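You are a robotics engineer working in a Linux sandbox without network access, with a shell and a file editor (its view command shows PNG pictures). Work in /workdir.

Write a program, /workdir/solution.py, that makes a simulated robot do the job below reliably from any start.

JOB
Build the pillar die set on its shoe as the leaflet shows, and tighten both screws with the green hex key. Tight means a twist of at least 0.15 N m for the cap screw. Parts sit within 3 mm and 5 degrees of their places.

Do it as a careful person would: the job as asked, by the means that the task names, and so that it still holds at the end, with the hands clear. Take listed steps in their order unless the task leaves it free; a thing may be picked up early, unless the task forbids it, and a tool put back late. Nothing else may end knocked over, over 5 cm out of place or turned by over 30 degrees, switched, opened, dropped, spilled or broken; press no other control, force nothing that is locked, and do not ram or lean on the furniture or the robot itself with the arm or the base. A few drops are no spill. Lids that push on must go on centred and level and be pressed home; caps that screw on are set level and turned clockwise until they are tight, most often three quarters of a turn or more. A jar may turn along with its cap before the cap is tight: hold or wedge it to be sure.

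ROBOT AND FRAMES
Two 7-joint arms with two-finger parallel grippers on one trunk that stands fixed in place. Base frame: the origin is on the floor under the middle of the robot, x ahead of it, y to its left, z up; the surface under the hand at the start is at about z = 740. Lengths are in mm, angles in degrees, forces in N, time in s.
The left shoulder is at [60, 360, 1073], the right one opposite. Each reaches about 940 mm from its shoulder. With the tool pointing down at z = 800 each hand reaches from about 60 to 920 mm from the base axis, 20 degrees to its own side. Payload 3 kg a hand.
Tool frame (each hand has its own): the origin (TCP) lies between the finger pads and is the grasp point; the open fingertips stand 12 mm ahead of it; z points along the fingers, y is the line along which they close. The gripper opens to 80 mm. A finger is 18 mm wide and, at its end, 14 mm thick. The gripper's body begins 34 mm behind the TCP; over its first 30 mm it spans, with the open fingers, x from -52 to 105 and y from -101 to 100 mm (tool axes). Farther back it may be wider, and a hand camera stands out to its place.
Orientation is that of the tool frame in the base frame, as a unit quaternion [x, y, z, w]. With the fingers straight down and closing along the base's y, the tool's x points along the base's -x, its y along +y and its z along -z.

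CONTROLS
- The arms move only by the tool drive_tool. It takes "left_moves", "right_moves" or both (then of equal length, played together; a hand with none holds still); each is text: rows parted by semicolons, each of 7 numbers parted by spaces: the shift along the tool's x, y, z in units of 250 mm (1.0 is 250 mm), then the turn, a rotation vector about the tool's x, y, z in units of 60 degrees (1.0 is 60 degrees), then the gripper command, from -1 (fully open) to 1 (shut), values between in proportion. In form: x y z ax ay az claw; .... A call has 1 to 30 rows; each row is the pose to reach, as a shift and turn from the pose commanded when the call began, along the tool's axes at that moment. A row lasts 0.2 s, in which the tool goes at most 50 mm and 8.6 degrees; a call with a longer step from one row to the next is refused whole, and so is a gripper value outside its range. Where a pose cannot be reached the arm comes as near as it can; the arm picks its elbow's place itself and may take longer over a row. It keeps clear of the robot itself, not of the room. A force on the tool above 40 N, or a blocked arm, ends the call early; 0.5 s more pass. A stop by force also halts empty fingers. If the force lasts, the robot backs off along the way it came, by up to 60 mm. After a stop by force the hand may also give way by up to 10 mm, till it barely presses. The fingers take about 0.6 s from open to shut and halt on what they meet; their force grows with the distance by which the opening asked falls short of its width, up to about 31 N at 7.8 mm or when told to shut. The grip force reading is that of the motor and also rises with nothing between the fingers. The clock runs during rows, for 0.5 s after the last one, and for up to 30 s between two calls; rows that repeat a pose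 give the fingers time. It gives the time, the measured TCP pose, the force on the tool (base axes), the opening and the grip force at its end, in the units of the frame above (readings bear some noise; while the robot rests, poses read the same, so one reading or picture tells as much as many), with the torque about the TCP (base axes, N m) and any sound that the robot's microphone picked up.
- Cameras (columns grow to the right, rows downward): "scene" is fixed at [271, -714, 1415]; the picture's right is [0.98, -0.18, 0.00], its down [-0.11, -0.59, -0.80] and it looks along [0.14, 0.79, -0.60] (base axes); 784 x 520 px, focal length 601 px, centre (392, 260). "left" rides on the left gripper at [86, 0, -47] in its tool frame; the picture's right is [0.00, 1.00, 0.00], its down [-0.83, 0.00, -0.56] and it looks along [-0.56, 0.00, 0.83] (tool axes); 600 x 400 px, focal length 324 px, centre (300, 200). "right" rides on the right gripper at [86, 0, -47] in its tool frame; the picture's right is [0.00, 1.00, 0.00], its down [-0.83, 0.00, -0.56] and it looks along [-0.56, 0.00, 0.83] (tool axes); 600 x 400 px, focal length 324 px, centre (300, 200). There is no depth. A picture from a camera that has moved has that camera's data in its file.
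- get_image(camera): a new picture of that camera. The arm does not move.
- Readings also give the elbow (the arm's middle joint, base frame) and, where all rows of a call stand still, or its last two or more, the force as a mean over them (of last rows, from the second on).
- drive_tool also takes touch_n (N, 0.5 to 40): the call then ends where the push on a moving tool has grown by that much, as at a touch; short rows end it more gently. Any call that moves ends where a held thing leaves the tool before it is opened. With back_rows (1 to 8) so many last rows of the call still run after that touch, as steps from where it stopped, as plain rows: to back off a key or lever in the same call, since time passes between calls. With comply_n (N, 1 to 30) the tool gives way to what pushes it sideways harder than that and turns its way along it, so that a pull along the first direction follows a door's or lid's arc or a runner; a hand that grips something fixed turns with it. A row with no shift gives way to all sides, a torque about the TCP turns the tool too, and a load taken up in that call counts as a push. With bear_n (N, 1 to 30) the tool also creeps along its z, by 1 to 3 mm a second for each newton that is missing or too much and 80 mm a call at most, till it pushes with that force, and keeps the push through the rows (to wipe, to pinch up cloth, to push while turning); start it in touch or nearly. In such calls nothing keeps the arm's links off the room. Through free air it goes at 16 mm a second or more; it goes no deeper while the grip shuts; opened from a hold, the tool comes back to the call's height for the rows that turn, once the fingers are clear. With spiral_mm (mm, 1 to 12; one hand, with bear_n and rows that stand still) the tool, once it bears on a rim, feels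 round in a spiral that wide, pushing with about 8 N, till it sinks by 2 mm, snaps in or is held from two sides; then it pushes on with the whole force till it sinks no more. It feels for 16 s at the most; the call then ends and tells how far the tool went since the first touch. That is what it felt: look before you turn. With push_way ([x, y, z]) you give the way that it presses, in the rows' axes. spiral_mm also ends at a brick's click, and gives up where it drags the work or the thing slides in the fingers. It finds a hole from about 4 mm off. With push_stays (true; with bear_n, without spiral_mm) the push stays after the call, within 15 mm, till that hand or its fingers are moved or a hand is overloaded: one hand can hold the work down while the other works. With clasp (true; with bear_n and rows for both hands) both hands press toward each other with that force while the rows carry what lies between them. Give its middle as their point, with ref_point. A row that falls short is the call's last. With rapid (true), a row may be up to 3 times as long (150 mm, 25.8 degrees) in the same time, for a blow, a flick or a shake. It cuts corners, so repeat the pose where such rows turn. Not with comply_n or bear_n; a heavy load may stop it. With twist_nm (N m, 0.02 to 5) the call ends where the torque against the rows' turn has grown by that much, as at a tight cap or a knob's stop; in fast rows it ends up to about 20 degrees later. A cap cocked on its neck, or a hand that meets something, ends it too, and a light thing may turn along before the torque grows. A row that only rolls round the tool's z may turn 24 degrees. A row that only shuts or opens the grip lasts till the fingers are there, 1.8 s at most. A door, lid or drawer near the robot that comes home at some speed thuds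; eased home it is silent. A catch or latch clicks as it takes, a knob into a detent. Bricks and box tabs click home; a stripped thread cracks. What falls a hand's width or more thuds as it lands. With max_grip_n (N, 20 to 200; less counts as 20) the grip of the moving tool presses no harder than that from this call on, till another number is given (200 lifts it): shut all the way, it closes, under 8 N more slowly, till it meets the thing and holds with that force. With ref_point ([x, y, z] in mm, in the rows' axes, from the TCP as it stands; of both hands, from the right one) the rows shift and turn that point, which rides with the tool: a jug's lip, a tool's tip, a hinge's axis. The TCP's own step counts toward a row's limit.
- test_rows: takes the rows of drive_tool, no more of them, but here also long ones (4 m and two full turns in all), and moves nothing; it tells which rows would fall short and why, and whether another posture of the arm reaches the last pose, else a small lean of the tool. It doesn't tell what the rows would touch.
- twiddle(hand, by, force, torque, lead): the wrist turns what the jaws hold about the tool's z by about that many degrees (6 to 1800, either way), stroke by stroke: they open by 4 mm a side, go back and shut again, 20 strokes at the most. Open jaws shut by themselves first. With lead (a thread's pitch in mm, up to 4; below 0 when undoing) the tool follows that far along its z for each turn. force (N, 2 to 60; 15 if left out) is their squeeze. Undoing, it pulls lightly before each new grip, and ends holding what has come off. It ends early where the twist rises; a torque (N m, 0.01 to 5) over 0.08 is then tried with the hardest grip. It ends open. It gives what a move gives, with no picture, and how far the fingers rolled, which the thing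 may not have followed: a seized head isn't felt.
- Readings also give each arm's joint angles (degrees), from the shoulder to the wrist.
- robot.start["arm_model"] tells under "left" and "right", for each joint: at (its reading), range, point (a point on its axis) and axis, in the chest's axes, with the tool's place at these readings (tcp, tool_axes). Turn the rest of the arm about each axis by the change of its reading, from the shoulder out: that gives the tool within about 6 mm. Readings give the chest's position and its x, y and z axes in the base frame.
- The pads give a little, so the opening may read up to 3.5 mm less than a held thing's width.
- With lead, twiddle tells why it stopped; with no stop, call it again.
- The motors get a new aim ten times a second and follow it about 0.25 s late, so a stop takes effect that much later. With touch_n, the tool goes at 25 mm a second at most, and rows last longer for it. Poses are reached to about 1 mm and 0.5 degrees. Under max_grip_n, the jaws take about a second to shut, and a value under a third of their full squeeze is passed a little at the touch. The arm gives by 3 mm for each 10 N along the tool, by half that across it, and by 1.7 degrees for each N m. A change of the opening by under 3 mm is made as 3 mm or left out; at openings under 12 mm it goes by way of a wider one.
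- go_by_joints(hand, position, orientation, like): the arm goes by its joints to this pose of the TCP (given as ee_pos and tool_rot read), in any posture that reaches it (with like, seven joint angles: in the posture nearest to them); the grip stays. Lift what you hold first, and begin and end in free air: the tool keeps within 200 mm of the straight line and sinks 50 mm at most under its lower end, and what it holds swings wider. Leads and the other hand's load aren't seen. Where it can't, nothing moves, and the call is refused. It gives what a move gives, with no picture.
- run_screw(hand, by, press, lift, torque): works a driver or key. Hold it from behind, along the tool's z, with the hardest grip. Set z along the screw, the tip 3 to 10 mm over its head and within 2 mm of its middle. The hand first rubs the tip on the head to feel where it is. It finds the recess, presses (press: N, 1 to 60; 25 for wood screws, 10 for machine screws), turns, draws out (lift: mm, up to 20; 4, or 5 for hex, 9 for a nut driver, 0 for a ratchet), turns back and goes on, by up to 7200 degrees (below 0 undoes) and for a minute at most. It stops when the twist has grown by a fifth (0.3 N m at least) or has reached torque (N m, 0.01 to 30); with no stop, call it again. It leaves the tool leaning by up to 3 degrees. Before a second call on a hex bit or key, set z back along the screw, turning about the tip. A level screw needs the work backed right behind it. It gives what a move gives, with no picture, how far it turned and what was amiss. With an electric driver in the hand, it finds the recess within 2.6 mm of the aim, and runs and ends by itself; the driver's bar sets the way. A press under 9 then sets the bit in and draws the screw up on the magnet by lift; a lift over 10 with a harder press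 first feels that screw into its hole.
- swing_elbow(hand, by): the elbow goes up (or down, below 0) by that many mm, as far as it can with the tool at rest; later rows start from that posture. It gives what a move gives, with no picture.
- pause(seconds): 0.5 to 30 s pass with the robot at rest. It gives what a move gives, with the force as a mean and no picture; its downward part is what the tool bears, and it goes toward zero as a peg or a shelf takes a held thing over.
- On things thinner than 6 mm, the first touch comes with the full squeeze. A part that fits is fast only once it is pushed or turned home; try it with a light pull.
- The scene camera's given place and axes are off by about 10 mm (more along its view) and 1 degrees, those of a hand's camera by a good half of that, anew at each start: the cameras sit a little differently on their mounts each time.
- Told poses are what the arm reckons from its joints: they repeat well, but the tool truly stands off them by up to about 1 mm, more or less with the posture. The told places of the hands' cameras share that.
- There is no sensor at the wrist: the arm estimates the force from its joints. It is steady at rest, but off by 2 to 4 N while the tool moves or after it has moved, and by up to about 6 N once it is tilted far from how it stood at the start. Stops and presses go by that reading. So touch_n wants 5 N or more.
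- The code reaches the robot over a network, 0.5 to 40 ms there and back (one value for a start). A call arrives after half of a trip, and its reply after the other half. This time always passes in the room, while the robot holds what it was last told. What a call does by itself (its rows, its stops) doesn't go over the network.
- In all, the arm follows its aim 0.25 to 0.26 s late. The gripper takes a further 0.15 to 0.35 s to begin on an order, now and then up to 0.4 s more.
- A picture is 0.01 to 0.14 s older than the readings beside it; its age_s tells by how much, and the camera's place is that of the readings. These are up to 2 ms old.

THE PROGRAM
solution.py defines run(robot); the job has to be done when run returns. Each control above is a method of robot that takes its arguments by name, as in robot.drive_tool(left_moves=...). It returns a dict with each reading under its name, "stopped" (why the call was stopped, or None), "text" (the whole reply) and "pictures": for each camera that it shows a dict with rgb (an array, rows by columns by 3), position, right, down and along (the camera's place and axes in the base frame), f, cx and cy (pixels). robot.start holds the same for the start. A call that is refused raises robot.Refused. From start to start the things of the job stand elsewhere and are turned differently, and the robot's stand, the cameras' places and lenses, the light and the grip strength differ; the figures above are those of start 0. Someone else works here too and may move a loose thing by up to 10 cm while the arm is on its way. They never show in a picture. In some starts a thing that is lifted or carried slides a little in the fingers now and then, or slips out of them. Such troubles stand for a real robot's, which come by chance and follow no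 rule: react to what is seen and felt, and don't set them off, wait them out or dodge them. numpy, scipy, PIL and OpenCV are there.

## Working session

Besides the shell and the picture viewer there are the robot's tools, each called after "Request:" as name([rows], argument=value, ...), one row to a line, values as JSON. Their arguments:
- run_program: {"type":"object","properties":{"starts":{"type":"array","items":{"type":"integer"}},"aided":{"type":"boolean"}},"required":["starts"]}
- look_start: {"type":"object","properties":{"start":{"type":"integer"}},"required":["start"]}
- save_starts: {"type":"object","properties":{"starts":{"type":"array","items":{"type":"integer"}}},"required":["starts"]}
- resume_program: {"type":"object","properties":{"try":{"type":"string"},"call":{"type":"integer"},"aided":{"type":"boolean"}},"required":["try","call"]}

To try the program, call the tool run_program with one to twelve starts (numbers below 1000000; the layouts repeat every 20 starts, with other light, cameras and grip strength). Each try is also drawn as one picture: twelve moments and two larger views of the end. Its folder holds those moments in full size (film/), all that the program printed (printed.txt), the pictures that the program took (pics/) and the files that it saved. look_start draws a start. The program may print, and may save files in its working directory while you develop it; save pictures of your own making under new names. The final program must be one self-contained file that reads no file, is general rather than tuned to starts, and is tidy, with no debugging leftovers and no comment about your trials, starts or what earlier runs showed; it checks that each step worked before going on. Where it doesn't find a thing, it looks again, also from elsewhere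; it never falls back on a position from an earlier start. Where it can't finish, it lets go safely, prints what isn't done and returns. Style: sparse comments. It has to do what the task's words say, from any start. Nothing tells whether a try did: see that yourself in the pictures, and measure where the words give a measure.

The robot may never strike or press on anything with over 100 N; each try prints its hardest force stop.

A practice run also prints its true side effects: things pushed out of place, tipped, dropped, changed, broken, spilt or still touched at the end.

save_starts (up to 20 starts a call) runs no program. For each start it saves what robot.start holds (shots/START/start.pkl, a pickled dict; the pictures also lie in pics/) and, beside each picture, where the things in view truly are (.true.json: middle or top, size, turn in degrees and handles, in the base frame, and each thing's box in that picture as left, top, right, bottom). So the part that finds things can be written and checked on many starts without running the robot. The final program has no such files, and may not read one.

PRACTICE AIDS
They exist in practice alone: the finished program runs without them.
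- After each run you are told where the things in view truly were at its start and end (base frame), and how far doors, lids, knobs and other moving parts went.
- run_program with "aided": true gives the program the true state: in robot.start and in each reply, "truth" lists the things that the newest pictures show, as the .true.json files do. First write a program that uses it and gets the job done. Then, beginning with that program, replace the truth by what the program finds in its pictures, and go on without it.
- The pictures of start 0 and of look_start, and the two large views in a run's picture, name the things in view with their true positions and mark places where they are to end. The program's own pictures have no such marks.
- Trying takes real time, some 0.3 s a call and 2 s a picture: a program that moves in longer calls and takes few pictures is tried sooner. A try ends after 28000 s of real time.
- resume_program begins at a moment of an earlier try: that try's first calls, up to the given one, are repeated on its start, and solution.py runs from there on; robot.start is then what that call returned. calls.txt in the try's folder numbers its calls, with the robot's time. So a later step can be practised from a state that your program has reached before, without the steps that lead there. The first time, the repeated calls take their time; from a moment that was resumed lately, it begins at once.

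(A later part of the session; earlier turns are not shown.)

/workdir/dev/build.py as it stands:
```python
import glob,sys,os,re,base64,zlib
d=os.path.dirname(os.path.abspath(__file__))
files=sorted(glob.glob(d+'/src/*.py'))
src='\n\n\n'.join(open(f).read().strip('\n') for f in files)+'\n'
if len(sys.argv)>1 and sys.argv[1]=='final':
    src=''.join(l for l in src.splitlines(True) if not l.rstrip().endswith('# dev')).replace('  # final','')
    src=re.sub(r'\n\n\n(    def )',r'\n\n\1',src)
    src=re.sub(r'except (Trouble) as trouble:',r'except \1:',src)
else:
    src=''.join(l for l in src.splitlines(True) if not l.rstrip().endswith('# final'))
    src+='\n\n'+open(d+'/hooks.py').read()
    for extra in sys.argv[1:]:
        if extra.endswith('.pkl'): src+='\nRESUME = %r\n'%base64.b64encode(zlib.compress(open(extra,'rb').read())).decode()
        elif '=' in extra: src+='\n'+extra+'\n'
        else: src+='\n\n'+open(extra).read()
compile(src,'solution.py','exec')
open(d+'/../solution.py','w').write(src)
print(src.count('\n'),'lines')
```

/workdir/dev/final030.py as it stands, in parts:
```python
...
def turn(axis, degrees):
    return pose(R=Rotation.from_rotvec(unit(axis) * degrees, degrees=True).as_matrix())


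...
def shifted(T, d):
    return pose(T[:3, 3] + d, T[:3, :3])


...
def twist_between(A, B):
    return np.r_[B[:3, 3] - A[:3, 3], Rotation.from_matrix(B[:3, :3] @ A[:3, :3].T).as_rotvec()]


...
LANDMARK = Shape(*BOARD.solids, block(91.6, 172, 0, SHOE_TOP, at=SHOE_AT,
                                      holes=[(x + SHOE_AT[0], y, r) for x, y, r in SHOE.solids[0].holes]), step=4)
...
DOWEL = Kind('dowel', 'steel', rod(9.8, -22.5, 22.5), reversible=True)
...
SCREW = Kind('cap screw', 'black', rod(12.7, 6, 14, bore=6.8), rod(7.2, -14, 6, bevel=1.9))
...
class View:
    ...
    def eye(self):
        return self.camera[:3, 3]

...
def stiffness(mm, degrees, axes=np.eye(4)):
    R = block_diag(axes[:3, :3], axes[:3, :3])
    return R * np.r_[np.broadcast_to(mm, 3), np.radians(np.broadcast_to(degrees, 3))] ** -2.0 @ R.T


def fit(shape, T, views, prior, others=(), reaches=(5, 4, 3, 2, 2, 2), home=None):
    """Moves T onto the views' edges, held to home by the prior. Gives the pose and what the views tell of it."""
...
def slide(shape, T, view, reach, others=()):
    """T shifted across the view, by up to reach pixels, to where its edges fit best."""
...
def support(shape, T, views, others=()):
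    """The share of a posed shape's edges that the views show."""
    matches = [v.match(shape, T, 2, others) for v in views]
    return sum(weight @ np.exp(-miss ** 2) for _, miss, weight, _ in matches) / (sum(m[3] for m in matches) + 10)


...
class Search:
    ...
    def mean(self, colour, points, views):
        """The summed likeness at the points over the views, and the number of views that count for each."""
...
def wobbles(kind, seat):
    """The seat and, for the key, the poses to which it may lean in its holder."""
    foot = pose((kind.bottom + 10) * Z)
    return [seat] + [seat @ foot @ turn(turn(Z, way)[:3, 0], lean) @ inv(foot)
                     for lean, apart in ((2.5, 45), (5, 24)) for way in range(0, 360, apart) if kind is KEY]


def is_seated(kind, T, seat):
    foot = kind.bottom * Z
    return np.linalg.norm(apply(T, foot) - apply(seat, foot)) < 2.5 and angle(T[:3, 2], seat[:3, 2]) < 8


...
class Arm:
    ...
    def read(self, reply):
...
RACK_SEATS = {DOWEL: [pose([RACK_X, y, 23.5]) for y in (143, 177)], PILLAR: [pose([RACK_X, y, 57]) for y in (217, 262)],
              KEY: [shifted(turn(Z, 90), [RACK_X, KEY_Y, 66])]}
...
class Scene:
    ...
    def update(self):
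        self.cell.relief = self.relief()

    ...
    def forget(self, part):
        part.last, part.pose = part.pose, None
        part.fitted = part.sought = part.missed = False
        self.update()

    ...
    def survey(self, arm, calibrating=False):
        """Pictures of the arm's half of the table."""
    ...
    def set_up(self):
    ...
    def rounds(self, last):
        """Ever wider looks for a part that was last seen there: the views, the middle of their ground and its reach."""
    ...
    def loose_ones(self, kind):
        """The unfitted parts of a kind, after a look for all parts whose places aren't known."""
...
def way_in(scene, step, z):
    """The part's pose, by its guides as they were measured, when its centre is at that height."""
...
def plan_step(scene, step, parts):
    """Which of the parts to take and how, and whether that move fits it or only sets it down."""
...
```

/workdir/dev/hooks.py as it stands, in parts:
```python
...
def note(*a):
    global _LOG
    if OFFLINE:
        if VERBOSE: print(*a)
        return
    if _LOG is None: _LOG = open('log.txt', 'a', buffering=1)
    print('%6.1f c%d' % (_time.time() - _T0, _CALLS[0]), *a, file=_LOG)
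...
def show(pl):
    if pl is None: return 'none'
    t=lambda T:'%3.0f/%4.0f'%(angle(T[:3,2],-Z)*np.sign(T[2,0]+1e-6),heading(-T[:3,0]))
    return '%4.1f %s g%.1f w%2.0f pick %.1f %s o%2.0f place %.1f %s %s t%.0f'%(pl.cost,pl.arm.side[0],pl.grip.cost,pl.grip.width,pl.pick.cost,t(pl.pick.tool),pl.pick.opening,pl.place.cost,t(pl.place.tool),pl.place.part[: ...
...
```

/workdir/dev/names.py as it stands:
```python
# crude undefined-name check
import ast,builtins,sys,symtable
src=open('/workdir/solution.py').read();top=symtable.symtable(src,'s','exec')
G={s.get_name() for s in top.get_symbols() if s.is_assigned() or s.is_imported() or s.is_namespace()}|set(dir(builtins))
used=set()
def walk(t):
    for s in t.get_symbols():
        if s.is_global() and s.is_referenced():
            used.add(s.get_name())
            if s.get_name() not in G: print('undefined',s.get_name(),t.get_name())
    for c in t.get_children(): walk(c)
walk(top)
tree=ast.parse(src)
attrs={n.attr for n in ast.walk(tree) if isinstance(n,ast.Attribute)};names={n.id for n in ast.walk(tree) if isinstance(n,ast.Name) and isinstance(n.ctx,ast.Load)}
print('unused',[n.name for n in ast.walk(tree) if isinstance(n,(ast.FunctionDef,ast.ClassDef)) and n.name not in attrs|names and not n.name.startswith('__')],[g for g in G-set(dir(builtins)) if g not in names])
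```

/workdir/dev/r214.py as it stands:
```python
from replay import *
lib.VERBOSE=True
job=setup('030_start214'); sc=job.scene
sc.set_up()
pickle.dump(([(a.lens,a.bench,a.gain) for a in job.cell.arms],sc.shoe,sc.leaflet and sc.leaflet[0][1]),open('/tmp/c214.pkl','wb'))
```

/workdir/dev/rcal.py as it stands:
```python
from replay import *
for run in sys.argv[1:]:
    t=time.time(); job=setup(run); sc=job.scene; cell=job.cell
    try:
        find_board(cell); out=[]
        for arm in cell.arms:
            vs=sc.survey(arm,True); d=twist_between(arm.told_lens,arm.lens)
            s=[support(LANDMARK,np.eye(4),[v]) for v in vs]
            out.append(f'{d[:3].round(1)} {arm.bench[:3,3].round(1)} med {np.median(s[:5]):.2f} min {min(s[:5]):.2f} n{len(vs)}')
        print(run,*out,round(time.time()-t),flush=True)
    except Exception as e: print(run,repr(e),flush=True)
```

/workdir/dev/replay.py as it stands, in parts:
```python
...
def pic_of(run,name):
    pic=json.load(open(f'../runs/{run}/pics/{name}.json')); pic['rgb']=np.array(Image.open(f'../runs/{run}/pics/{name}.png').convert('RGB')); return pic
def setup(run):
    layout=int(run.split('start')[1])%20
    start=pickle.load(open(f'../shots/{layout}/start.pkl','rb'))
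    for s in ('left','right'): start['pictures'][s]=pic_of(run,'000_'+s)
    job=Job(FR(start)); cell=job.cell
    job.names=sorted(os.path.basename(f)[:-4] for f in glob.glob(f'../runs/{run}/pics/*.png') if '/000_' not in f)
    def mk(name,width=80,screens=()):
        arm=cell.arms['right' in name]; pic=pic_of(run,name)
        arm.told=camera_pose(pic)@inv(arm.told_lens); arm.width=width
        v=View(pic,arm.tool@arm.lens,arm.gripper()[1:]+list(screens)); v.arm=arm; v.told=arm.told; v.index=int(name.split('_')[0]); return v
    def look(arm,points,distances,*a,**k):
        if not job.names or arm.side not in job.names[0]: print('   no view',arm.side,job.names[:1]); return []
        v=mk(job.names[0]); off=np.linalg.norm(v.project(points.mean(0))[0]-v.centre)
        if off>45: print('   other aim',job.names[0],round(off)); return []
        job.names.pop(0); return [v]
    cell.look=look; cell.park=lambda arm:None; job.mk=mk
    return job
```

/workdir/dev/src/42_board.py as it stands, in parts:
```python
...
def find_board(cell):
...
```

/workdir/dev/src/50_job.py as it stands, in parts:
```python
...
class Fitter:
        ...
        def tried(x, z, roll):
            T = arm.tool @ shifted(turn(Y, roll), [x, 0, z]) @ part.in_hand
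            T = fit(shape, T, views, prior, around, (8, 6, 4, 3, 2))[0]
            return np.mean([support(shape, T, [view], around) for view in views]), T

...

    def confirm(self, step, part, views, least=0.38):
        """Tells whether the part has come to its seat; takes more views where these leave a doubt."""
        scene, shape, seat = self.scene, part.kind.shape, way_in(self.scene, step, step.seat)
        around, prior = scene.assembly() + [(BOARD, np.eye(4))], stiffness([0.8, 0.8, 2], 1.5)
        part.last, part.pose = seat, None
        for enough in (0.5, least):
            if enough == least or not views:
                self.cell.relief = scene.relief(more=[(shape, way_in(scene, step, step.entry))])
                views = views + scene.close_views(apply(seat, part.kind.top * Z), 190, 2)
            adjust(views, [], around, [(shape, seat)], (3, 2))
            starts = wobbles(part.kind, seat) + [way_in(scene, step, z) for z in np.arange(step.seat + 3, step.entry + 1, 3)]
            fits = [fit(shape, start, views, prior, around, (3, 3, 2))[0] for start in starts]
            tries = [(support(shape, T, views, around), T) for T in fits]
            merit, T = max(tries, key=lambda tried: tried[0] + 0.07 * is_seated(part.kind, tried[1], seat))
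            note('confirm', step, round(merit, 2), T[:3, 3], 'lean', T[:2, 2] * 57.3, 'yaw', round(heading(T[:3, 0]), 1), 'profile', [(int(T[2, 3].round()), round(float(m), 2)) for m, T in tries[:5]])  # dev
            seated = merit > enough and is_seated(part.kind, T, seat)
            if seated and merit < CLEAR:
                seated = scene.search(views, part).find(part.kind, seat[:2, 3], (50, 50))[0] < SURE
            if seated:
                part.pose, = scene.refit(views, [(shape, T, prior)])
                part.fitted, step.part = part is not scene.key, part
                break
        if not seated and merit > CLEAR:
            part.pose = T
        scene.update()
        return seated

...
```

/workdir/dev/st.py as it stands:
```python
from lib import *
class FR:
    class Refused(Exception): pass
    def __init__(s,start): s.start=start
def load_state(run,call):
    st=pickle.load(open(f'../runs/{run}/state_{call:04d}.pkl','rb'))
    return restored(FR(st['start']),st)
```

View /tmp/m.png

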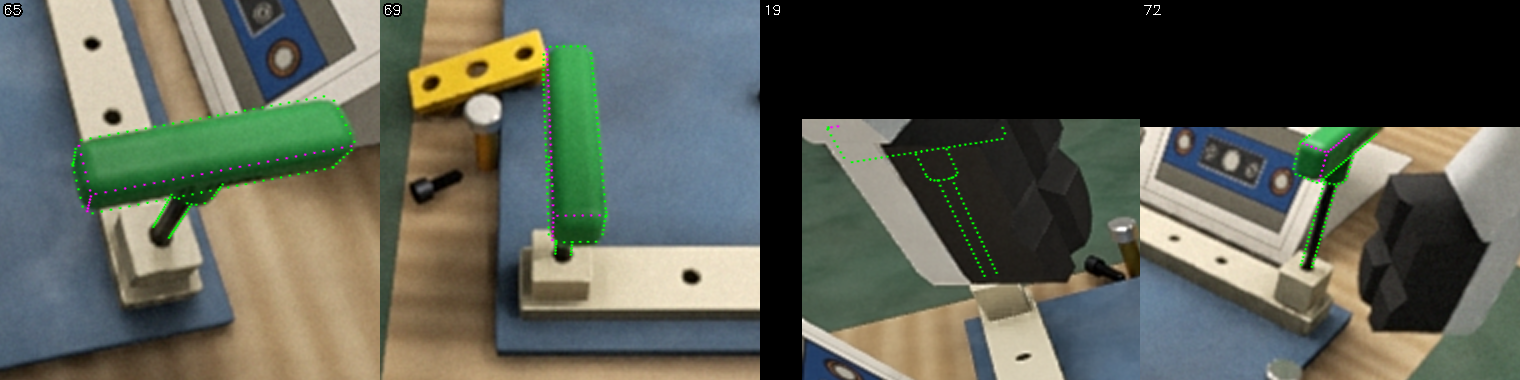

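```bash
cd /workdir/dev; export OMP_NUM_THREADS=1; python3 - <<'E'
import glob
p=glob.glob('src/50_job*')[0]
s=open(p).read()
a=s[s.index("            starts = wobbles(part.kind, seat) +"):s.index("            note('confirm'")]
b='''            starts = wobbles(part.kind, seat) + [way_in(scene, step, z) for z in np.arange(step.seat + 3, step.entry + 1, 3)]
            if enough == least:
                starts += [shifted(seat, 1.6 * turn(Z, way)[:3, 0]) for way in range(0, 360, 45)]
            fits = [fit(shape, start, views, prior, around, (3, 3, 2))[0] for start in starts]
            tries = [(support(shape, T, views, around), T) for T in fits]
            merit, T = max(tries, key=lambda tried: tried[0] + 0.07 * is_seated(part.kind, tried[1], seat))
'''
s=s.replace(a,b)
open(p,'w').write(s)
p=glob.glob('src/44_scene*')[0]
s=open(p).read()
a="""        for views, middle, reach in self.rounds(part.last):
"""
b="""        for views, middle, reach in self.rounds(RACK_SEATS.get(part.kind, [None])[0] if part.last is None else part.last):
"""
assert a in s
open(p,'w').write(s.replace(a,b))
E
python3 r214b.py 2>&1 | grep -E "confirm|True|False" | cut -c1-200; python3 - <<'E'
from replay import *
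job=setup('030_start211'); print([a.told_lens[:3,3] for a in job.cell.arms])
job=setup('030_start214'); print([a.told_lens[:3,3] for a in job.cell.arms])
E
cat src/52_screws*; grep -h "confirm cap screw" ../runs/02[4569]*/log.txt | cut -c1-120 | awk '{print $9,$10,$11,$12,$13}' | tr '\n' ';'
```

```text
confirm cap screw on the right 0.33 [-24.89 -27.97 105.71] lean [ 0.1  -0.89] yaw -0.6 profile [(106, 0.33), (108, 0.22), (111, 0.23), (114, 0.24), (117, 0.21)]
confirm cap screw on the right 0.48 [-24.57 -26.59 104.93] lean [3.62 0.2 ] yaw -0.7 profile [(105, 0.31), (108, 0.25), (111, 0.22), (114, 0.23), (117, 0.24)]
True
confirm cap screw on the right 0.33 [-26.22 -27.91 104.62] lean [-0.02  0.06] yaw -1.4 profile [(105, 0.33), (107, 0.22), (112, 0.22), (113, 0.19), (117, 0.21)]
confirm cap screw on the right 0.58 [-24.1  -27.03 105.23] lean [3.29 1.42] yaw -1.4 profile [(105, 0.35), (107, 0.24), (111, 0.24), (113, 0.21), (117, 0.22)]
True
confirm cap screw on the right 0.32 [-25.39 -27.03 104.73] lean [-0.27  0.47] yaw -1.5 profile [(105, 0.32), (108, 0.38), (110, 0.37), (114, 0.19), (117, 0.14)]
confirm cap screw on the right 0.67 [-23.9  -26.95 105.17] lean [2.87 0.42] yaw -1.5 profile [(105, 0.35), (108, 0.4), (110, 0.38), (114, 0.24), (116, 0.17)]
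True
[array([ 16.8,  94.9, -24.3]), array([129.37,  12.96, -13.7 ])]
[array([  3.7, 164.1, -75.5]), array([-27.6,   3.9, -41.4])]
# ---------------------------------------------------------------- the screws

PITCH, ENGAGED, MOST_PROUD = 1.25, 2.3, 5.8
SOCKET_PLAY, WRIST_FROM, WRIST_TO = 6, 8, 316
KEY_GRIP = Grip(shifted(ACROSS, 42 * Z), 16, 0)


class Screwdriver:
    """Works the hex key: stroke by stroke, lifting it out of the screw's head to turn the wrist back."""

    def __init__(self, fitter):
        self.fitter, self.cell, self.scene = fitter, fitter.cell, fitter.scene
        self.key = self.scene.key
        self.plan = self.arm = None
        self.snug, self.error = 0, np.zeros(3)

    @property
    def tip(self):
        return apply(self.key.in_hand, KEY.bottom * Z)

    def key_is_home(self):
        return self.key.pose is not None and np.less(misfit(KEY, self.key.pose, RACK_SEATS[KEY][0]), (6, 22)).all()

    def put_back(self):
        """Stands the key in its holder, from the hand or from wherever it has got to."""
        if self.arm and self.arm.load:
            try:
                self.fitter.insert(HOLDER, self.key, self.plan)
            except Trouble as trouble:
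                note('TROUBLE', trouble)  # dev
                self.fitter.recover()
        self.scene.loose_ones(KEY)
        if not self.key_is_home():
            self.fitter.build(HOLDER)

    def take(self, wary):
        places = np.array([shifted(turn(Z, yaw), [*SHOE_AT, 180]) for yaw in range(0, 360, 30)])
        task = self.cell, self.scene.relief(self.key), alike(KEY, self.key.pose), [KEY_GRIP], places, np.zeros(len(places)), 20
        plan = plan_move(*task, spared=self.cell.other(self.cell.nearer(self.key.pose[:3, 3]))) or plan_move(*task)
        if plan is None:
            raise Lost('there is no room to take the hex key')
        note('PLAN key', show(plan))  # dev
        self.arm, self.plan = plan.arm, Plan(0, plan.arm, KEY_GRIP, place=plan.pick)
        self.cell.make_way(self.arm)
        self.fitter.take(self.key, plan, wary)
        self.snug = self.arm.width

    def above(self, screw, height, yaw):
        T = turn(Z, yaw) @ DOWN
        return shifted(T, apply(screw.pose, SCREW.top * Z) + height * Z - apply(T, self.tip) - self.error)

    def depth(self, screw):
        return (apply(screw.pose, SCREW.top * Z) - apply(self.arm.tool, self.tip) - self.error)[2]

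    def proud(self, step):
        plate, = self.scene.guides(step)
        return step.part.pose[2, 3] - plate.pose[2, 3] + 11.8

    def arrive(self, screw):
        """Comes over the screw across the plate, where the key shows against a light ground."""
        T = self.above(screw, 30, 0)
        self.cell.travel(self.arm, T, self.cell.posture(self.arm, T, moving=0.2)[0])

    def gauge_key(self, before, after):
        """Measures how the key sits in the fingers. It stands still in both views, while the ground behind it changes."""
        arm, twin = self.arm, copy.copy(before)
        twin.camera, twin.screens = after.camera, after.screens
        prior = stiffness([2, 0.8, 2], [1, 3, 1], arm.tool)
        T = fit(KEY.shape, arm.tool @ self.key.in_hand, [twin, after], prior, reaches=(8, 6, 4, 3, 2, 2))[0]
        note('   key', round(support(KEY.shape, T, [twin, after]), 2), apply(inv(arm.tool) @ T, KEY.bottom * Z), after.index, round(angle(T[:3, 2], -arm.tool[:3, 2]), 1))  # dev
        seen = support(KEY.shape, T, [twin, after]) > 0.45
        if seen:
            self.key.in_hand = inv(arm.tool) @ T
        if not seen or angle(T[:3, 2], -arm.tool[:3, 2]) > 3 or abs(self.tip[0]) > 6:
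            raise Trouble('the hex key has slid in the fingers')

    def wind_back(self, step):
        """Unwinds the wrist to suit the socket's heading. Views before and after tell where the tip and the screw are."""
        arm, key, screw = self.arm, self.key, step.part
        before = arm.view([(KEY.shape, arm.tool @ key.in_hand)])
        room = arm.wrist - WRIST_FROM + 3
        arm.roll((room + heading(arm.tool[:3, 0]) - step.socket) % 60 - room, 23, self.tip)
        after = arm.view()
        self.gauge_key(before, after)
        after.screens.append((KEY.shape, arm.tool @ key.in_hand))
        z = screw.pose[2, 3] + np.clip(self.proud(step), -0.3, MOST_PROUD) - self.proud(step)
        screw.pose = way_in(self.scene, replace(step, guide=TOP_PLATE), z)
        self.scene.refit([before, after], sinking=screw)
        self.scene.verify(*self.scene.guides(step), [before, after])
        self.error = apply(after.camera @ inv(arm.lens), self.tip) - apply(arm.tool, self.tip)

    def enter(self, screw, feel):
        """Tries the tip in the screw's head at several headings; tells whether it went in."""
        arm, yaw = self.arm, heading(-self.arm.tool[:3, 0])
        for twist in (0, 30, 45, 15):
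            if twist:
                arm.shift(3 * Z, 3)
            arm.move(self.above(screw, 2.5, yaw - twist), 10)
            arm.move(self.above(screw, -4.5, yaw - twist), 1.2, touch_n=7)
            self.say('down %d' % twist, screw)  # dev
            if self.depth(screw) < -2:
                screw.pose = shifted(screw.pose, min(-self.depth(screw), 2.5) * Z)
            if self.depth(screw) < ENGAGED and feel and twist == 15:
                arm.feel_for_hole(8, 2)
                self.say('felt', screw)  # dev
            if self.depth(screw) >= ENGAGED:
                return True
        return False

    def pried(self):
        return max(self.arm.width - self.snug, 0)

    def ease(self, degrees):
        """Rolls back into the socket's play, and further where the key has pried the jaws apart."""
        self.arm.roll(-degrees - 3 * self.pried(), 3, self.tip)

    def stops_again(self, screw):
        self.ease(7)
        stopped = self.arm.roll(min(24, WRIST_TO + 6 - self.arm.wrist), 2, self.tip, bear_n=7, twist_nm=0.3)
        self.say('proof', screw)  # dev
        return (bool(stopped) or self.pried() > 0.25) and self.depth(screw) >= ENGAGED

    def stroke(self, step, to_the_end):
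        """Turns as far as the wrist goes, slowly where the head nears the plate; tells whether the screw came tight."""
        arm, screw, start = self.arm, step.part, self.arm.wrist
        free = np.clip((self.proud(step) - 0.8) * 360 / PITCH, 0, WRIST_TO - start)
        stopped = free > 30 and arm.roll(free, 23, self.tip, bear_n=6, twist_nm=0.5)
        self.say('fast', screw)  # dev
        if to_the_end and not stopped and WRIST_TO - arm.wrist > 30:
            stopped = arm.roll(min(WRIST_TO - arm.wrist, 246), 8.4, self.tip, bear_n=7, twist_nm=0.35)
            self.say('slow', screw)  # dev
        screw.pose = shifted(screw.pose, -Z * PITCH * (arm.wrist - start) / 360)
        tight = bool(stopped) and self.stops_again(screw)
        step.socket = heading(arm.tool[:3, 0]) + SOCKET_PLAY + 3 * self.pried()
        self.ease(7 if stopped else 3)
        return tight

    def lift_out(self):
        """Draws the key out of the head; tells whether it came freely. One that sticks and lifts the top is rolled back."""
        arm, freely = self.arm, True
        for rise in (7, 5):
            arm.shift(rise * Z, 3)
            for _ in range(4):
                if arm.force[2] < -4:
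                    note('STUCK', arm.force)  # dev
                    arm.roll(-4, 1, self.tip)
                    freely = False
        arm.shift(22 * Z, 22)
        return freely

    def say(self, what, screw):  # dev
        arm = self.arm  # dev
        note('   S', what, 'tip', apply(arm.tool, self.tip), 'depth', round(self.depth(screw), 2), 'F', arm.force, 'M', arm.torque, 'yaw', round(heading(arm.tool[:3, 0]), 1), 'q7', arm.joints[6], 'w', arm.width, [l for l in arm.said.splitlines() if not l.startswith(('left', 'right', 'chest', 't:'))])  # dev

    def drive(self, step, leave):
        """Runs the screw in until it stands leave mm proud; with 0, until it is tight."""
        screw, misses, held_fast = step.part, 0, False
        if step.tight or leave and self.proud(step) < leave:
            return
        self.arrive(screw)
        for _ in range(16):
            self.wind_back(step)
            note('SCREW', step, screw.pose[:3, 3], 'proud', round(self.proud(step), 2), 'error', self.error, [(p.pose[:3, 3], round(heading(p.pose[:3, 0]), 1)) for p in self.scene.parts if p.kind in (TOP_PLATE, SHANK_PLATE)])  # dev
            step.tight = held_fast and self.proud(step) < 1
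            if step.tight or leave and self.proud(step) < leave:
                return
            entered = self.enter(screw, misses > 1)
            held_fast = entered and self.stroke(step, not leave)
            held_fast &= self.lift_out()
            misses = 0 if entered else misses + 1
            if misses > 3:
                break
            if misses:
                step.socket += 7.5
                self.arrive(screw)
        raise Trouble(f'the {step} does not tighten')

    def tighten(self, one, other):
        """Starts one screw so that the plate can't swing, then tightens the other, then the first."""
        try:
            for attempt in range(7):
                try:
                    self.put_back()
                    self.take(attempt < 2)
                    for step, leave in ((one, 3.3), (other, 0), (one, 0)):
                        self.drive(step, leave)
                    return
                except Trouble as trouble:
                    note('TROUBLE', trouble)  # dev
                    with contextlib.suppress(Trouble):
                        if self.arm and self.arm.load:
                            self.lift_out()
                        else:
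                            self.fitter.recover()
        finally:
            self.put_back()
0.54 [-25.12 27.14 104.99] lean;0.58 [-24.39 -27.12 104.96] lean;0.48 [-25.78 28.55 105.2 ];0.54 [-25.82 28.18 105.04] lean;0.51 [-25.95 -25.75 104.97] lean;0.58 [-24.81 25.89 105.18] lean;0.55 [-25.2 -28.59 104.97] lean;0.5 [-24.81 26.46 105.27] lean;0.51 [-24.91 26.62 104.88] lean;0.6 [-24.61 -28.16 105.35] lean;0.53 [-24.55 26.53 105.39] lean;0.49 [-24.17 -27.94 105.11] lean;0.54 [-24.06 -28.06 105.14] lean;0.51 [-25.55 26.6 104.98] lean;0.55 [-25.17 -27.5 104.98] lean;0.42 [-25.43 27.67 105.24] lean;0.51 [-25.27 27.64 105.12] lean;0.53 [-24.26 -26.19 105.3 ];0.55 [-24.21 27.43 105.44] lean;0.54 [-24.65 -27.2 104.93] lean;0.47 [-24.81 27.25 105.12] lean;0.54 [-24.91 27.04 105.18] lean;0.46 [-24.67 -26.81 104.99] lean;0.55 [-24.82 -26.76 105.06] lean;0.57 [-24.66 27.45 105.17] lean;0.54 [-24.54 -26.78 105.05] lean;0.58 [-24.5 27.04 105.36] lean;0.54 [-24.17 -26.94 104.93] lean;0.6 [-24.94 26.4 105.24] lean;0.53 [-24.26 -27.5 105.12] lean;0.56 [-24.78 27. 105.24] lean;0.58 [-24.77 -27.38 105. ];0.58 [-25.57 27.1 105.18] lean;0.55 [-25.17 -27.2 105.1 ];0.5 [-24.89 26.37 104.93] lean;0.55 [-25.08 26.12 104.9 ];0.51 [-24.36 -27.83 104.97] lean;0.5 [-25.48 27.61 104.78] lean;0.49 [-26.25 -26.49 104.93] lean;0.56 [-26.05 -26.58 105.15] lean;0.55 [-24.13 26.75 105.3 ];0.58 [-23.97 -27.8 105.29] lean;0.5 [-25.11 28.21 105.01] lean;0.54 [-24.92 -26.3 104.81] lean;0.51 [-25.09 27.55 105.28] lean;0.54 [-24.87 -26.57 104.94] lean;0.61 [-23.93 27.27 104.95] lean;0.58 [-23.54 -27.43 104.76] lean;0.57 [-24.91 27.7 105.18] lean;0.56 [-24.41 -26.66 104.97] lean;0.6 [-25.38 26.93 105.07] lean;0.52 [-24.9 -27.27 104.73] lean;0.62 [-23.87 28.96 105.42] lean;0.53 [-25.55 -25.75 105.05] lean;0.61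 [-25.43 26.69 105.42] lean;0.58 [-25.55 -27.02 105.29] lean;0.62 [-24.49 26.85 105.24] lean;0.6 [-24.5 -26.89 105.1 ];0.53 [-25.77 26.53 105.03] lean;0.62 [-25.02 -28.34 105.03] lean;0.49 [-25.81 26.83 105.05] lean;0.5 [-25.7 27.16 105.08] lean;0.48 [-25.58 -26.82 105.06] lean;0.51 [-25.85 -26.77 104.89] lean;0.61 [-24.08 28.11 105.2 ];0.47 [-24.61 -26.52 105.18] lean;0.53 [-24.36 -26.75 104.95] lean;0.53 [-24.83 27.82 105.7 ];0.5 [-25.39 -27.35 105.17] lean;
```

```bash
cd /workdir/dev; export OMP_NUM_THREADS=1; python3 - <<'E'
s=open('replay.py').read()
s=s.replace("    for s in ('left','right'): start['pictures'][s]=pic_of(run,'000_'+s)\n","")
open('replay.py','w').write(s)
E
cat > r211d.py <<'E'
from replay import *
import lib
lib.VERBOSE=True
new=lib.fit_landmark
def old(view, T):
    fits = (fit(LANDMARK, slide(LANDMARK, T, view, 30), [view], stiffness(20, 3), reaches=(10, 8, 6, 5, 4, 3, 3, 2, 2)),
            fit(LANDMARK, T, [view], stiffness(20, 3), reaches=(3, 3, 2, 2, 2)))
    return max(fits, key=lambda found: support(LANDMARK, found[0], [view]))
for f in (old,new):
    lib.fit_landmark=f
    job=setup('030_start211'); sc=job.scene; cell=job.cell; print(cell.arms[0].told_lens[:3,3])
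    try:
        if f is old: find_board(cell); sc.survey(cell.arms[0],True)
        else: sc.set_up()
    except Exception as e: print(e)
sc.update()
step=job.steps[0]; print(show(plan_step(sc,step,sc.loose_ones(DOWEL))[1]))
p=sc.parts[3]; p.pose=way_in(sc,step,step.seat); p.fitted=True; sc.update()
print(show(plan_step(sc,job.steps[1],sc.loose_ones(DOWEL))[1]))
E
(timeout 250 python3 -u r211d.py > /tmp/211.txt 2>&1 &) 
python3 r214.py > /dev/null; cat > r214c.py <<'E'
exec(open('r214b.py').read().split("own=job.mk")[0])
print('EMPTY')
for more in (['620_left','622_right'],['655_left','658_right'],['733_left','736_right'],['655_left','620_left']):
    vs=[job.mk(n,27) for n in more]; sc.close_views=lambda *a: []
    print(job.fitter.confirm(step,part,vs)); part.fitted=False
E
python3 r214c.py | grep -E "confirm|True|False" | cut -c1-130;  python3 r214b.py 2>&1 | grep -E "confirm|True|False" | cut -c1-130
cat > r189f.py <<'E'
from r189 import *
import lib; lib.VERBOSE=True
job,sc,cell=setup(); step=job.steps[-1]; part=[p for p in sc.parts if p.kind is SCREW and not p.fitted][0]; sc.forget(part)
for ns in (('748_left','751_left'),('754_left','757_left'),('757_left','760_left'),('748_left','751_left','754_left','757_left')):
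    vs=[mk(job,n,27) for n in ns]; sc.close_views=lambda *a: []
    print(job.fitter.confirm(step,part,vs)); part.fitted=False
E
python3 r189f.py | grep -E "confirm|True|False" | cut -c1-130; sleep 15; grep -v "other aim" /tmp/211.txt | cut -c1-150
```

```text
confirm cap screw on the right 0.15 [-26.93 -28.12 104.14] lean [-0.05 -0.34] yaw -0.6 profile [(104, 0.15), (110, 0.13), (111, 0.
confirm cap screw on the right 0.17 [-24.43 -27.46 104.07] lean [ 0.17 -0.19] yaw -0.6 profile [(104, 0.15), (110, 0.12), (111, 0.
False
confirm cap screw on the right 0.24 [-26.42 -27.06 104.44] lean [-0.58 -0.17] yaw -0.6 profile [(104, 0.24), (108, 0.21), (112, 0.
confirm cap screw on the right 0.31 [-24.56 -28.87 104.66] lean [-0.24  0.12] yaw -0.6 profile [(104, 0.24), (108, 0.22), (112, 0.
False
confirm cap screw on the right 0.26 [-25.88 -28.04 105.7 ] lean [ 0.49 -0.3 ] yaw -0.6 profile [(106, 0.26), (107, 0.22), (111, 0.
confirm cap screw on the right 0.33 [-24.5  -27.42 105.26] lean [-0.17 -0.07] yaw -0.6 profile [(106, 0.26), (107, 0.26), (111, 0.
False
confirm cap screw on the right 0.2 [-26.76 -27.73 104.58] lean [ 0.16 -0.38] yaw -0.6 profile [(105, 0.2), (108, 0.14), (112, 0.15
confirm cap screw on the right 0.21 [-23.83 -27.62 104.89] lean [ 0.44 -0.13] yaw -0.6 profile [(105, 0.2), (108, 0.13), (112, 0.1
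False
confirm cap screw on the right 0.33 [-24.89 -27.98 105.7 ] lean [ 0.1 -0.9] yaw -0.6 profile [(106, 0.33), (108, 0.22), (111, 0.23
confirm cap screw on the right 0.48 [-24.58 -26.59 104.91] lean [3.67 0.26] yaw -0.7 profile [(105, 0.31), (108, 0.25), (111, 0.23
True
confirm cap screw on the right 0.33 [-26.22 -27.9  104.62] lean [-0.02  0.07] yaw -1.4 profile [(105, 0.33), (107, 0.22), (111, 0.
confirm cap screw on the right 0.58 [-24.15 -26.74 105.18] lean [2.87 0.86] yaw -1.4 profile [(105, 0.34), (107, 0.24), (111, 0.24
True
confirm cap screw on the right 0.38 [-26.71 -27.02 107.95] lean [0.78 0.53] yaw -1.5 profile [(105, 0.31), (108, 0.38), (110, 0.36
confirm cap screw on the right 0.67 [-23.89 -26.9  105.14] lean [2.85 0.27] yaw -1.5 profile [(105, 0.34), (108, 0.4), (110, 0.37)
True
confirm cap screw on the right 0.3 [-24.78 -26.66 120.51] lean [-0.7  -1.18] yaw 0.1 profile [(105, 0.22), (107, 0.19), (110, 0.15
confirm cap screw on the right 0.23 [-24.16 -25.45 104.29] lean [-0.35 -0.35] yaw 0.1 profile [(105, 0.21), (106, 0.18), (110, 0.1
False
confirm cap screw on the right 0.32 [-24.28 -27.5  110.67] lean [1.16 0.52] yaw 0.1 profile [(106, 0.2), (109, 0.21), (111, 0.32),
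confirm cap screw on the right 0.27 [-23.62 -26.51 103.03] lean [ 0.2 -1.1] yaw 0.1 profile [(106, 0.16), (109, 0.23), (111, 0.34)
False
confirm cap screw on the right 0.12 [-26.32 -26.68 105.98] lean [-0.9   0.13] yaw 0.1 profile [(106, 0.12), (109, 0.11), (110, 0.1
confirm cap screw on the right 0.29 [-24.35 -27.37 102.12] lean [-0.35 -0.05] yaw 0.1 profile [(106, 0.12), (109, 0.15), (110, 0.1
False
confirm cap screw on the right 0.2 [-24.52 -26.37 104.61] lean [ 0.53 -0.3 ] yaw 0.1 profile [(105, 0.2), (108, 0.2), (111, 0.24),
confirm cap screw on the right 0.22 [-23.9  -25.76 103.65] lean [-0.15 -0.81] yaw 0.1 profile [(105, 0.2), (108, 0.19), (111, 0.26
False
left t 0.0 at [522.5 132.  313.7] F [0. 0. 0.] w 80.0 q [ 21.  -5.   5. 125.   0.  60.  26.] 
right t 0.0 at [ 506.5 -277.6  351.4] F [0. 0. 0.] w 80.0 q [  5. -18.   5. 133.   2.  65.   9.] 
[ 84.4  -0.2 -47.8]
board 0 [549.17 -85.34  -0.  ] [549.64 -90.9   15.02] [0.785978841481361, 0.37461394887285887]
the left camera could not be calibrated
left t 0.0 at [522.5 132.  313.7] F [0. 0. 0.] w 80.0 q [ 21.  -5.   5. 125.   0.  60.  26.] 
right t 0.0 at [ 506.5 -277.6  351.4] F [0. 0. 0.] w 80.0 q [  5. -18.   5. 133.   2.  65.   9.] 
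[ 84.4  -0.2 -47.8]
board 0 [549.17 -85.34  -0.  ] [549.64 -90.9   15.02] [0.785978841481361, 0.37461394887285887]
calibrated left 5 of 5 [-0.13  4.94 16.1   0.22 -0.05 -0.12] bench [555.29 -89.04 752.13] [-0.1  -0.04  0.06] rms 0.6
calibrated left 9 of 9 [-0.03  5.03 16.    0.26 -0.06 -0.06] bench [555.3  -89.08 752.3 ] [-0.09 -0.08  0.02] rms 1.87
calibrated right 5 of 5 [ 0.54  3.23 -9.47  0.67  0.31  0.04] bench [555.83 -88.53 751.85] [ 0.01 -0.11  0.07] rms 0.5
calibrated right 9 of 9 [ 0.58  3.35 -9.55  0.69  0.3   0.09] bench [555.82 -88.61 751.88] [ 0.02 -0.12  0.02] rms 0.74
leaflet 0.76804554 [150. -20. -12.] 0.0
racked hex key 0.57 [ 102.04 -262.18   66.55] 0.9
racked guide pillar 0.76 [101.98 217.23  56.29] 0.1
racked guide pillar 0.74 [102.24 262.31  57.43] 0.5
racked dowel 0.62 [102.22 143.14  22.64] 0.2
racked dowel 0.65 [102.22 177.47  23.56] 0.3
spot blue top plate 0.86 (array([92.09,  0.14,  6.95]), 0.0) [8, 12, 16, 19, 23, 26, 30, 34, 38, 43, 47, 50, 54, 57, 61, 65, 69, 72]
spot spring 0.85 (array([ 30.04, 196.59,  25.09]), 0.0) [8, 12, 16, 19, 23, 26, 30, 34, 38, 43, 47, 50, 54, 57, 61, 65, 69, 72]
spot spring 0.79 (array([ 40.04, 288.25,  25.04]), 0.0) [8, 12, 16, 19, 23, 26, 30, 34, 38, 43, 47, 50, 54, 57, 61, 65, 69, 72]
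spot stripper bridge 0.88 (array([ -25.87, -301.58,    5.37]), 12.5) [8, 12, 16, 19, 23, 26, 30, 34, 38, 43, 47, 50, 54, 57, 61, 65, 69, 72]
spot guide bush 0.79 (array([-18.02, 250.3 ,  15.07]), 0.0) [8, 12, 16, 19, 23, 26, 30, 34, 38, 43, 47, 50, 54, 57, 61, 65, 69, 72]
spot guide bush 0.8 (array([ 24.  , 132.38,  15.02]), 0.0) [8, 12, 16, 19, 23, 26, 30, 34, 38, 43, 47, 50, 54, 57, 61, 65, 69, 72]
spot shank plate 0.85 (array([-128.18, -100.17,   19.02]), 0.0) [8, 12, 16, 19, 23, 26, 30, 34, 38, 43, 47, 50, 54, 57, 61, 65, 69, 72]
spot die plate 0.8 (array([-138.58,  177.97,    4.33]), 14.7) [8, 12, 16, 19, 23, 26, 30, 34, 38, 43, 47, 50, 54, 57, 61, 65, 69, 72]
spot punch 0.71 (array([  21.2 , -297.32,   10.49]), 0.0) [8, 12, 16, 19, 23, 26, 30, 34, 38, 43, 47, 50, 54, 57, 61, 65, 69, 72]
spot cap screw 0.85 (array([ -18.24, -136.9 ,    5.48]), 82.2) [8, 12, 16, 19, 23, 26, 30, 34, 38, 43, 47, 50, 54, 57, 61, 65, 69, 72]
spot cap screw 0.77 (array([  37.48, -322.37,   -6.52]), 82.2) [8, 12, 16, 19, 23, 26, 30, 34, 38, 43, 47, 50, 54, 57, 61, 65, 69, 72]
spot die button 0.83 (array([-59.14, 127.18,  10.  ]), 0.0) [8, 12, 16, 19, 23, 26, 30, 34, 38, 43, 47, 50, 54, 57, 61, 65, 69, 72]
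 1.5 r g1.0 w10 pick 1.3  -6/  45 o24 place 0.2  -6/  30 [-25  27  30] t0
 2.6 l g1.4 w10 pick 2.0  18/-135 o24 place 0.6  18/  30 [-25 -27  30] t0
```

```bash
cd /workdir/dev; export OMP_NUM_THREADS=1; sed -i 's/def confirm(self, step, part, views, least=0.38)/def confirm(self, step, part, views, least=0.39)/' src/50_job.py; sed -i 's/^for run in sys.argv\[1:\]:/lib.VERBOSE=True\nfor run in sys.argv[1:]:/' rcal.py; (python3 rcal.py $(cd ../runs; ls -d 030_*) > /tmp/c1.txt 2>&1 &); python3 rcal.py $(cd ../runs; ls -d 028_*) > /tmp/c2.txt 2>&1; sleep 3; cat /tmp/c1.txt /tmp/c2.txt | grep -E "^calibrated|^0[23]" | sed -E 's/^calibrated (.).* ([0-9]+ of [0-9]+).*rms/\1 \2/' | cut -c1-60 | tr '\n' ' ' | sed -E 's/(0[23][08]_start[0-9]+)[^lr]*/\1\n/g' | cut -c1-170; python3 names.py; python3 build.py final; grep -nE 'note\(|# dev|RESUME|checkpoint|sketch|pickle|open\(' ../solution.py; diff ../solution.py final030.py
```

```text
l 5 of 5 0.42 l 9 of 9 0.85 r 5 of 5 0.49 r 9 of 9 0.77 030_start201
l 5 of 5 0.43 l 9 of 9 0.87 r 5 of 5 0.46 r 9 of 9 1.43 030_start202
l 5 of 5 0.46 l 9 of 9 0.72 r 5 of 5 0.54 r 9 of 9 0.99 030_start204
l 5 of 5 0.44 l 9 of 9 0.83 r 5 of 5 0.68 r 9 of 9 1.15 030_start206
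l 5 of 5 0.45 l 9 of 9 0.72 r 5 of 5 0.64 r 5 of 5 0.64 030_start209
l 5 of 5 0.52 l 9 of 9 1.81 r 5 of 5 0.56 r 5 of 5 0.52 030_start210
l 5 of 5 0.6 l 9 of 9 1.87 r 5 of 5 0.5 r 9 of 9 0.74 030_start211
l 5 of 5 0.36 l 9 of 9 0.89 r 5 of 5 0.5 r 9 of 9 0.75 030_start214
l 5 of 5 0.45 l 9 of 9 0.94 r 5 of 5 0.45 r 9 of 9 1.11 030_start216
l 5 of 5 0.41 l 9 of 9 2.39 r 5 of 5 0.58 r 9 of 9 1.13 030_start217
l 5 of 5 0.5 l 9 of 9 0.86 r 5 of 5 0.47 r 9 of 9 0.81 028_start180
l 5 of 5 0.76 l 9 of 9 0.96 r 5 of 5 0.48 r 9 of 9 0.72 028_start183
l 5 of 5 0.44 l 9 of 9 0.7 r 5 of 5 0.42 r 9 of 9 0.87 028_start185
l 5 of 5 0.72 l 9 of 9 1.01 r 5 of 5 0.61 r 9 of 9 1.01 028_start187
l 5 of 5 0.48 l 9 of 9 0.83 r 5 of 5 0.41 r 9 of 9 1.51 028_start189
l 5 of 5 1.09 l 9 of 9 1.79 r 5 of 5 1.52 r 9 of 9 1.32 028_start192
l 5 of 5 0.45 l 9 of 9 0.82 r 5 of 5 0.5 r 9 of 9 0.85 028_start193
l 5 of 5 0.39 l 9 of 9 1.02 r 5 of 5 0.65 r 9 of 9 1.03 028_start195
l 5 of 5 0.54 l 9 of 9 0.92 r 5 of 5 0.44 r 9 of 9 0.83 028_start198
l 5 of 5 0.34 l 9 of 9 0.95 r 5 of 5 0.53 r 9 of 9 1.96 028_start199
unused ['run'] ['run']
2297 lines
1212,1222c1212,1214
<     """The board's pose near T and the fit's stiffness; tries other depths till the edges agree."""
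<     def merit(found):
<         return support(LANDMARK, found[0], [view])
< 
<     best = fit(LANDMARK, T, [view], stiffness(20, 3), reaches=(3, 3, 2, 2, 2))
<     for depth in (0, -11, 11, -22, 22):
<         start = slide(LANDMARK, shifted(T, depth * view.camera[:3, 2]), view, 30)
<         best = max(fit(LANDMARK, start, [view], stiffness(20, 3), reaches=(10, 8, 6, 5, 4, 3, 3, 2, 2)), best, key=merit)
<         if merit(best) > 0.72:
<             break
<     return best
---
>     fits = (fit(LANDMARK, slide(LANDMARK, T, view, 30), [view], stiffness(20, 3), reaches=(10, 8, 6, 5, 4, 3, 3, 2, 2)),
>             fit(LANDMARK, T, [view], stiffness(20, 3), reaches=(3, 3, 2, 2, 2)))
>     return max(fits, key=lambda found: support(LANDMARK, found[0], [view]))
1238c1230
<     """Finds where the arm's camera truly sits and where the board lies; tells whether the corrected views then agree."""
---
>     """Finds where the arm's camera truly sits and where the board lies, and corrects the views."""
1255,1259d1246
<     def adopt(lens, bench):
<         arm.lens, arm.bench = lens, bench
<         for v in views:
<             v.relocate()
< 
1261,1266c1248,1251
<     before = arm.lens, arm.bench
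<     adopt(*unpack(result.x))
<     agree = np.median([support(LANDMARK, np.eye(4), [v]) for v in views]) > 0.48
<     if not agree:
<         adopt(*before)
<     return agree
---
>     arm.lens, arm.bench = unpack(result.x)
>     for v in views:
>         v.relocate()
>     return True
1421c1406
<         for views, middle, reach in self.rounds(RACK_SEATS.get(part.kind, [None])[0] if part.last is None else part.last):
---
>         for views, middle, reach in self.rounds(part.last):
1917,1919c1902
<             # A sleeve that binds on its pillar is let go: drawing it back would pull the pillar out.
<             sleeve = step.guide is PILLAR and part.kind.round
<             if height() < min(lowest + 3, step.entry - 1) or (attempt or sleeve) and height() < step.entry - 6:
---
>             if height() < min(lowest + 3, step.entry - 1) or attempt and height() < step.entry - 6:
1929c1912
<     def confirm(self, step, part, views, least=0.39):
---
>     def confirm(self, step, part, views, least=0.38):
1940,1941d1922
<             if enough == least:
<                 starts += [shifted(seat, 1.6 * turn(Z, way)[:3, 0]) for way in range(0, 360, 45)]
```

```bash
cd /workdir/dev; export OMP_NUM_THREADS=1; grep -h "calibrated.* of 9" ../runs/02[456]*/log.txt | awk '{print $NF}' | sort -n | tail -12 | tr '\n' ' '; echo; cat > rc2.py <<'E'
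from replay import *
import lib
new=lib.fit_landmark
def old(view, T):
    fits = (fit(LANDMARK, slide(LANDMARK, T, view, 30), [view], stiffness(20, 3), reaches=(10, 8, 6, 5, 4, 3, 3, 2, 2)),
            fit(LANDMARK, T, [view], stiffness(20, 3), reaches=(3, 3, 2, 2, 2)))
    return max(fits, key=lambda found: support(LANDMARK, found[0], [view]))
for run in sys.argv[1:]:
  for f in (old,new):
    lib.fit_landmark=f
    job=setup(run); sc=job.scene; cell=job.cell; find_board(cell); out=[]
    for arm in cell.arms:
        try: vs=sc.survey(arm,True)
        except Lost: continue
        d=twist_between(arm.told_lens,arm.lens)
        out.append(f'{d[:3].round(1)} {arm.bench[:3,3].round(1)} {np.mean([support(LANDMARK,np.eye(4),[v]) for v in vs]):.3f}')
    print(run,f.__name__[:3],*out,flush=True)
E
(python3 rc2.py 030_start217 028_start192 > /tmp/c1.txt 2>&1 &); python3 rc2.py 028_start199 030_start202 > /tmp/c2.txt; sleep 3; cat /tmp/c1.txt /tmp/c2.txt | grep start
```

```text
1.28 1.36 1.39 1.4 1.44 1.45 1.46 1.5 1.52 1.77 2.14 2.16 
030_start217 old [-2.1 -3.8 -0.9] [ 457.3 -140.2  752. ] 0.696 [-4.  -4.2  0.7] [ 456.9 -139.7  751.7] 0.675
030_start217 fit [-2.1 -3.8 -0.9] [ 457.3 -140.2  752. ] 0.696 [-4.  -4.2  0.7] [ 456.9 -139.7  751.7] 0.675
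028_start192 old [-2.9 -4.4  1.7] [655.4 -39.5 752.2] 0.630 [ 4.3  6.3 -2.4] [655.9 -39.5 751.7] 0.737
028_start192 fit [-2.9 -4.4  1.7] [655.4 -39.5 752.2] 0.630 [ 4.3  6.3 -2.4] [655.9 -39.5 751.7] 0.737
028_start199 old [ 0.6 -0.9  0.6] [555.8   9.5 752. ] 0.751 [2.9 5.2 5.3] [555.9  10.1 751.9] 0.686
028_start199 fit [ 0.6 -0.9  0.6] [555.8   9.5 752. ] 0.751 [2.8 5.4 5.4] [555.8  10.  751.7] 0.693
030_start202 old [-1.2 -2.   0. ] [ 504.9 -140.5  752.1] 0.689 [  4.6   1.7 -12.7] [ 504.7 -140.8  751.8] 0.681
030_start202 fit [-1.2 -2.  -0. ] [ 504.9 -140.5  752.1] 0.689 [  4.6   1.7 -12.7] [ 504.7 -140.8  751.8] 0.681
```

```bash
cd /workdir; python3 -c "import solution"; cp solution.py dev/final031.py; cp -r dev/src dev/src_bak031; rm -rf __pycache__
```

```text
(no output)
```

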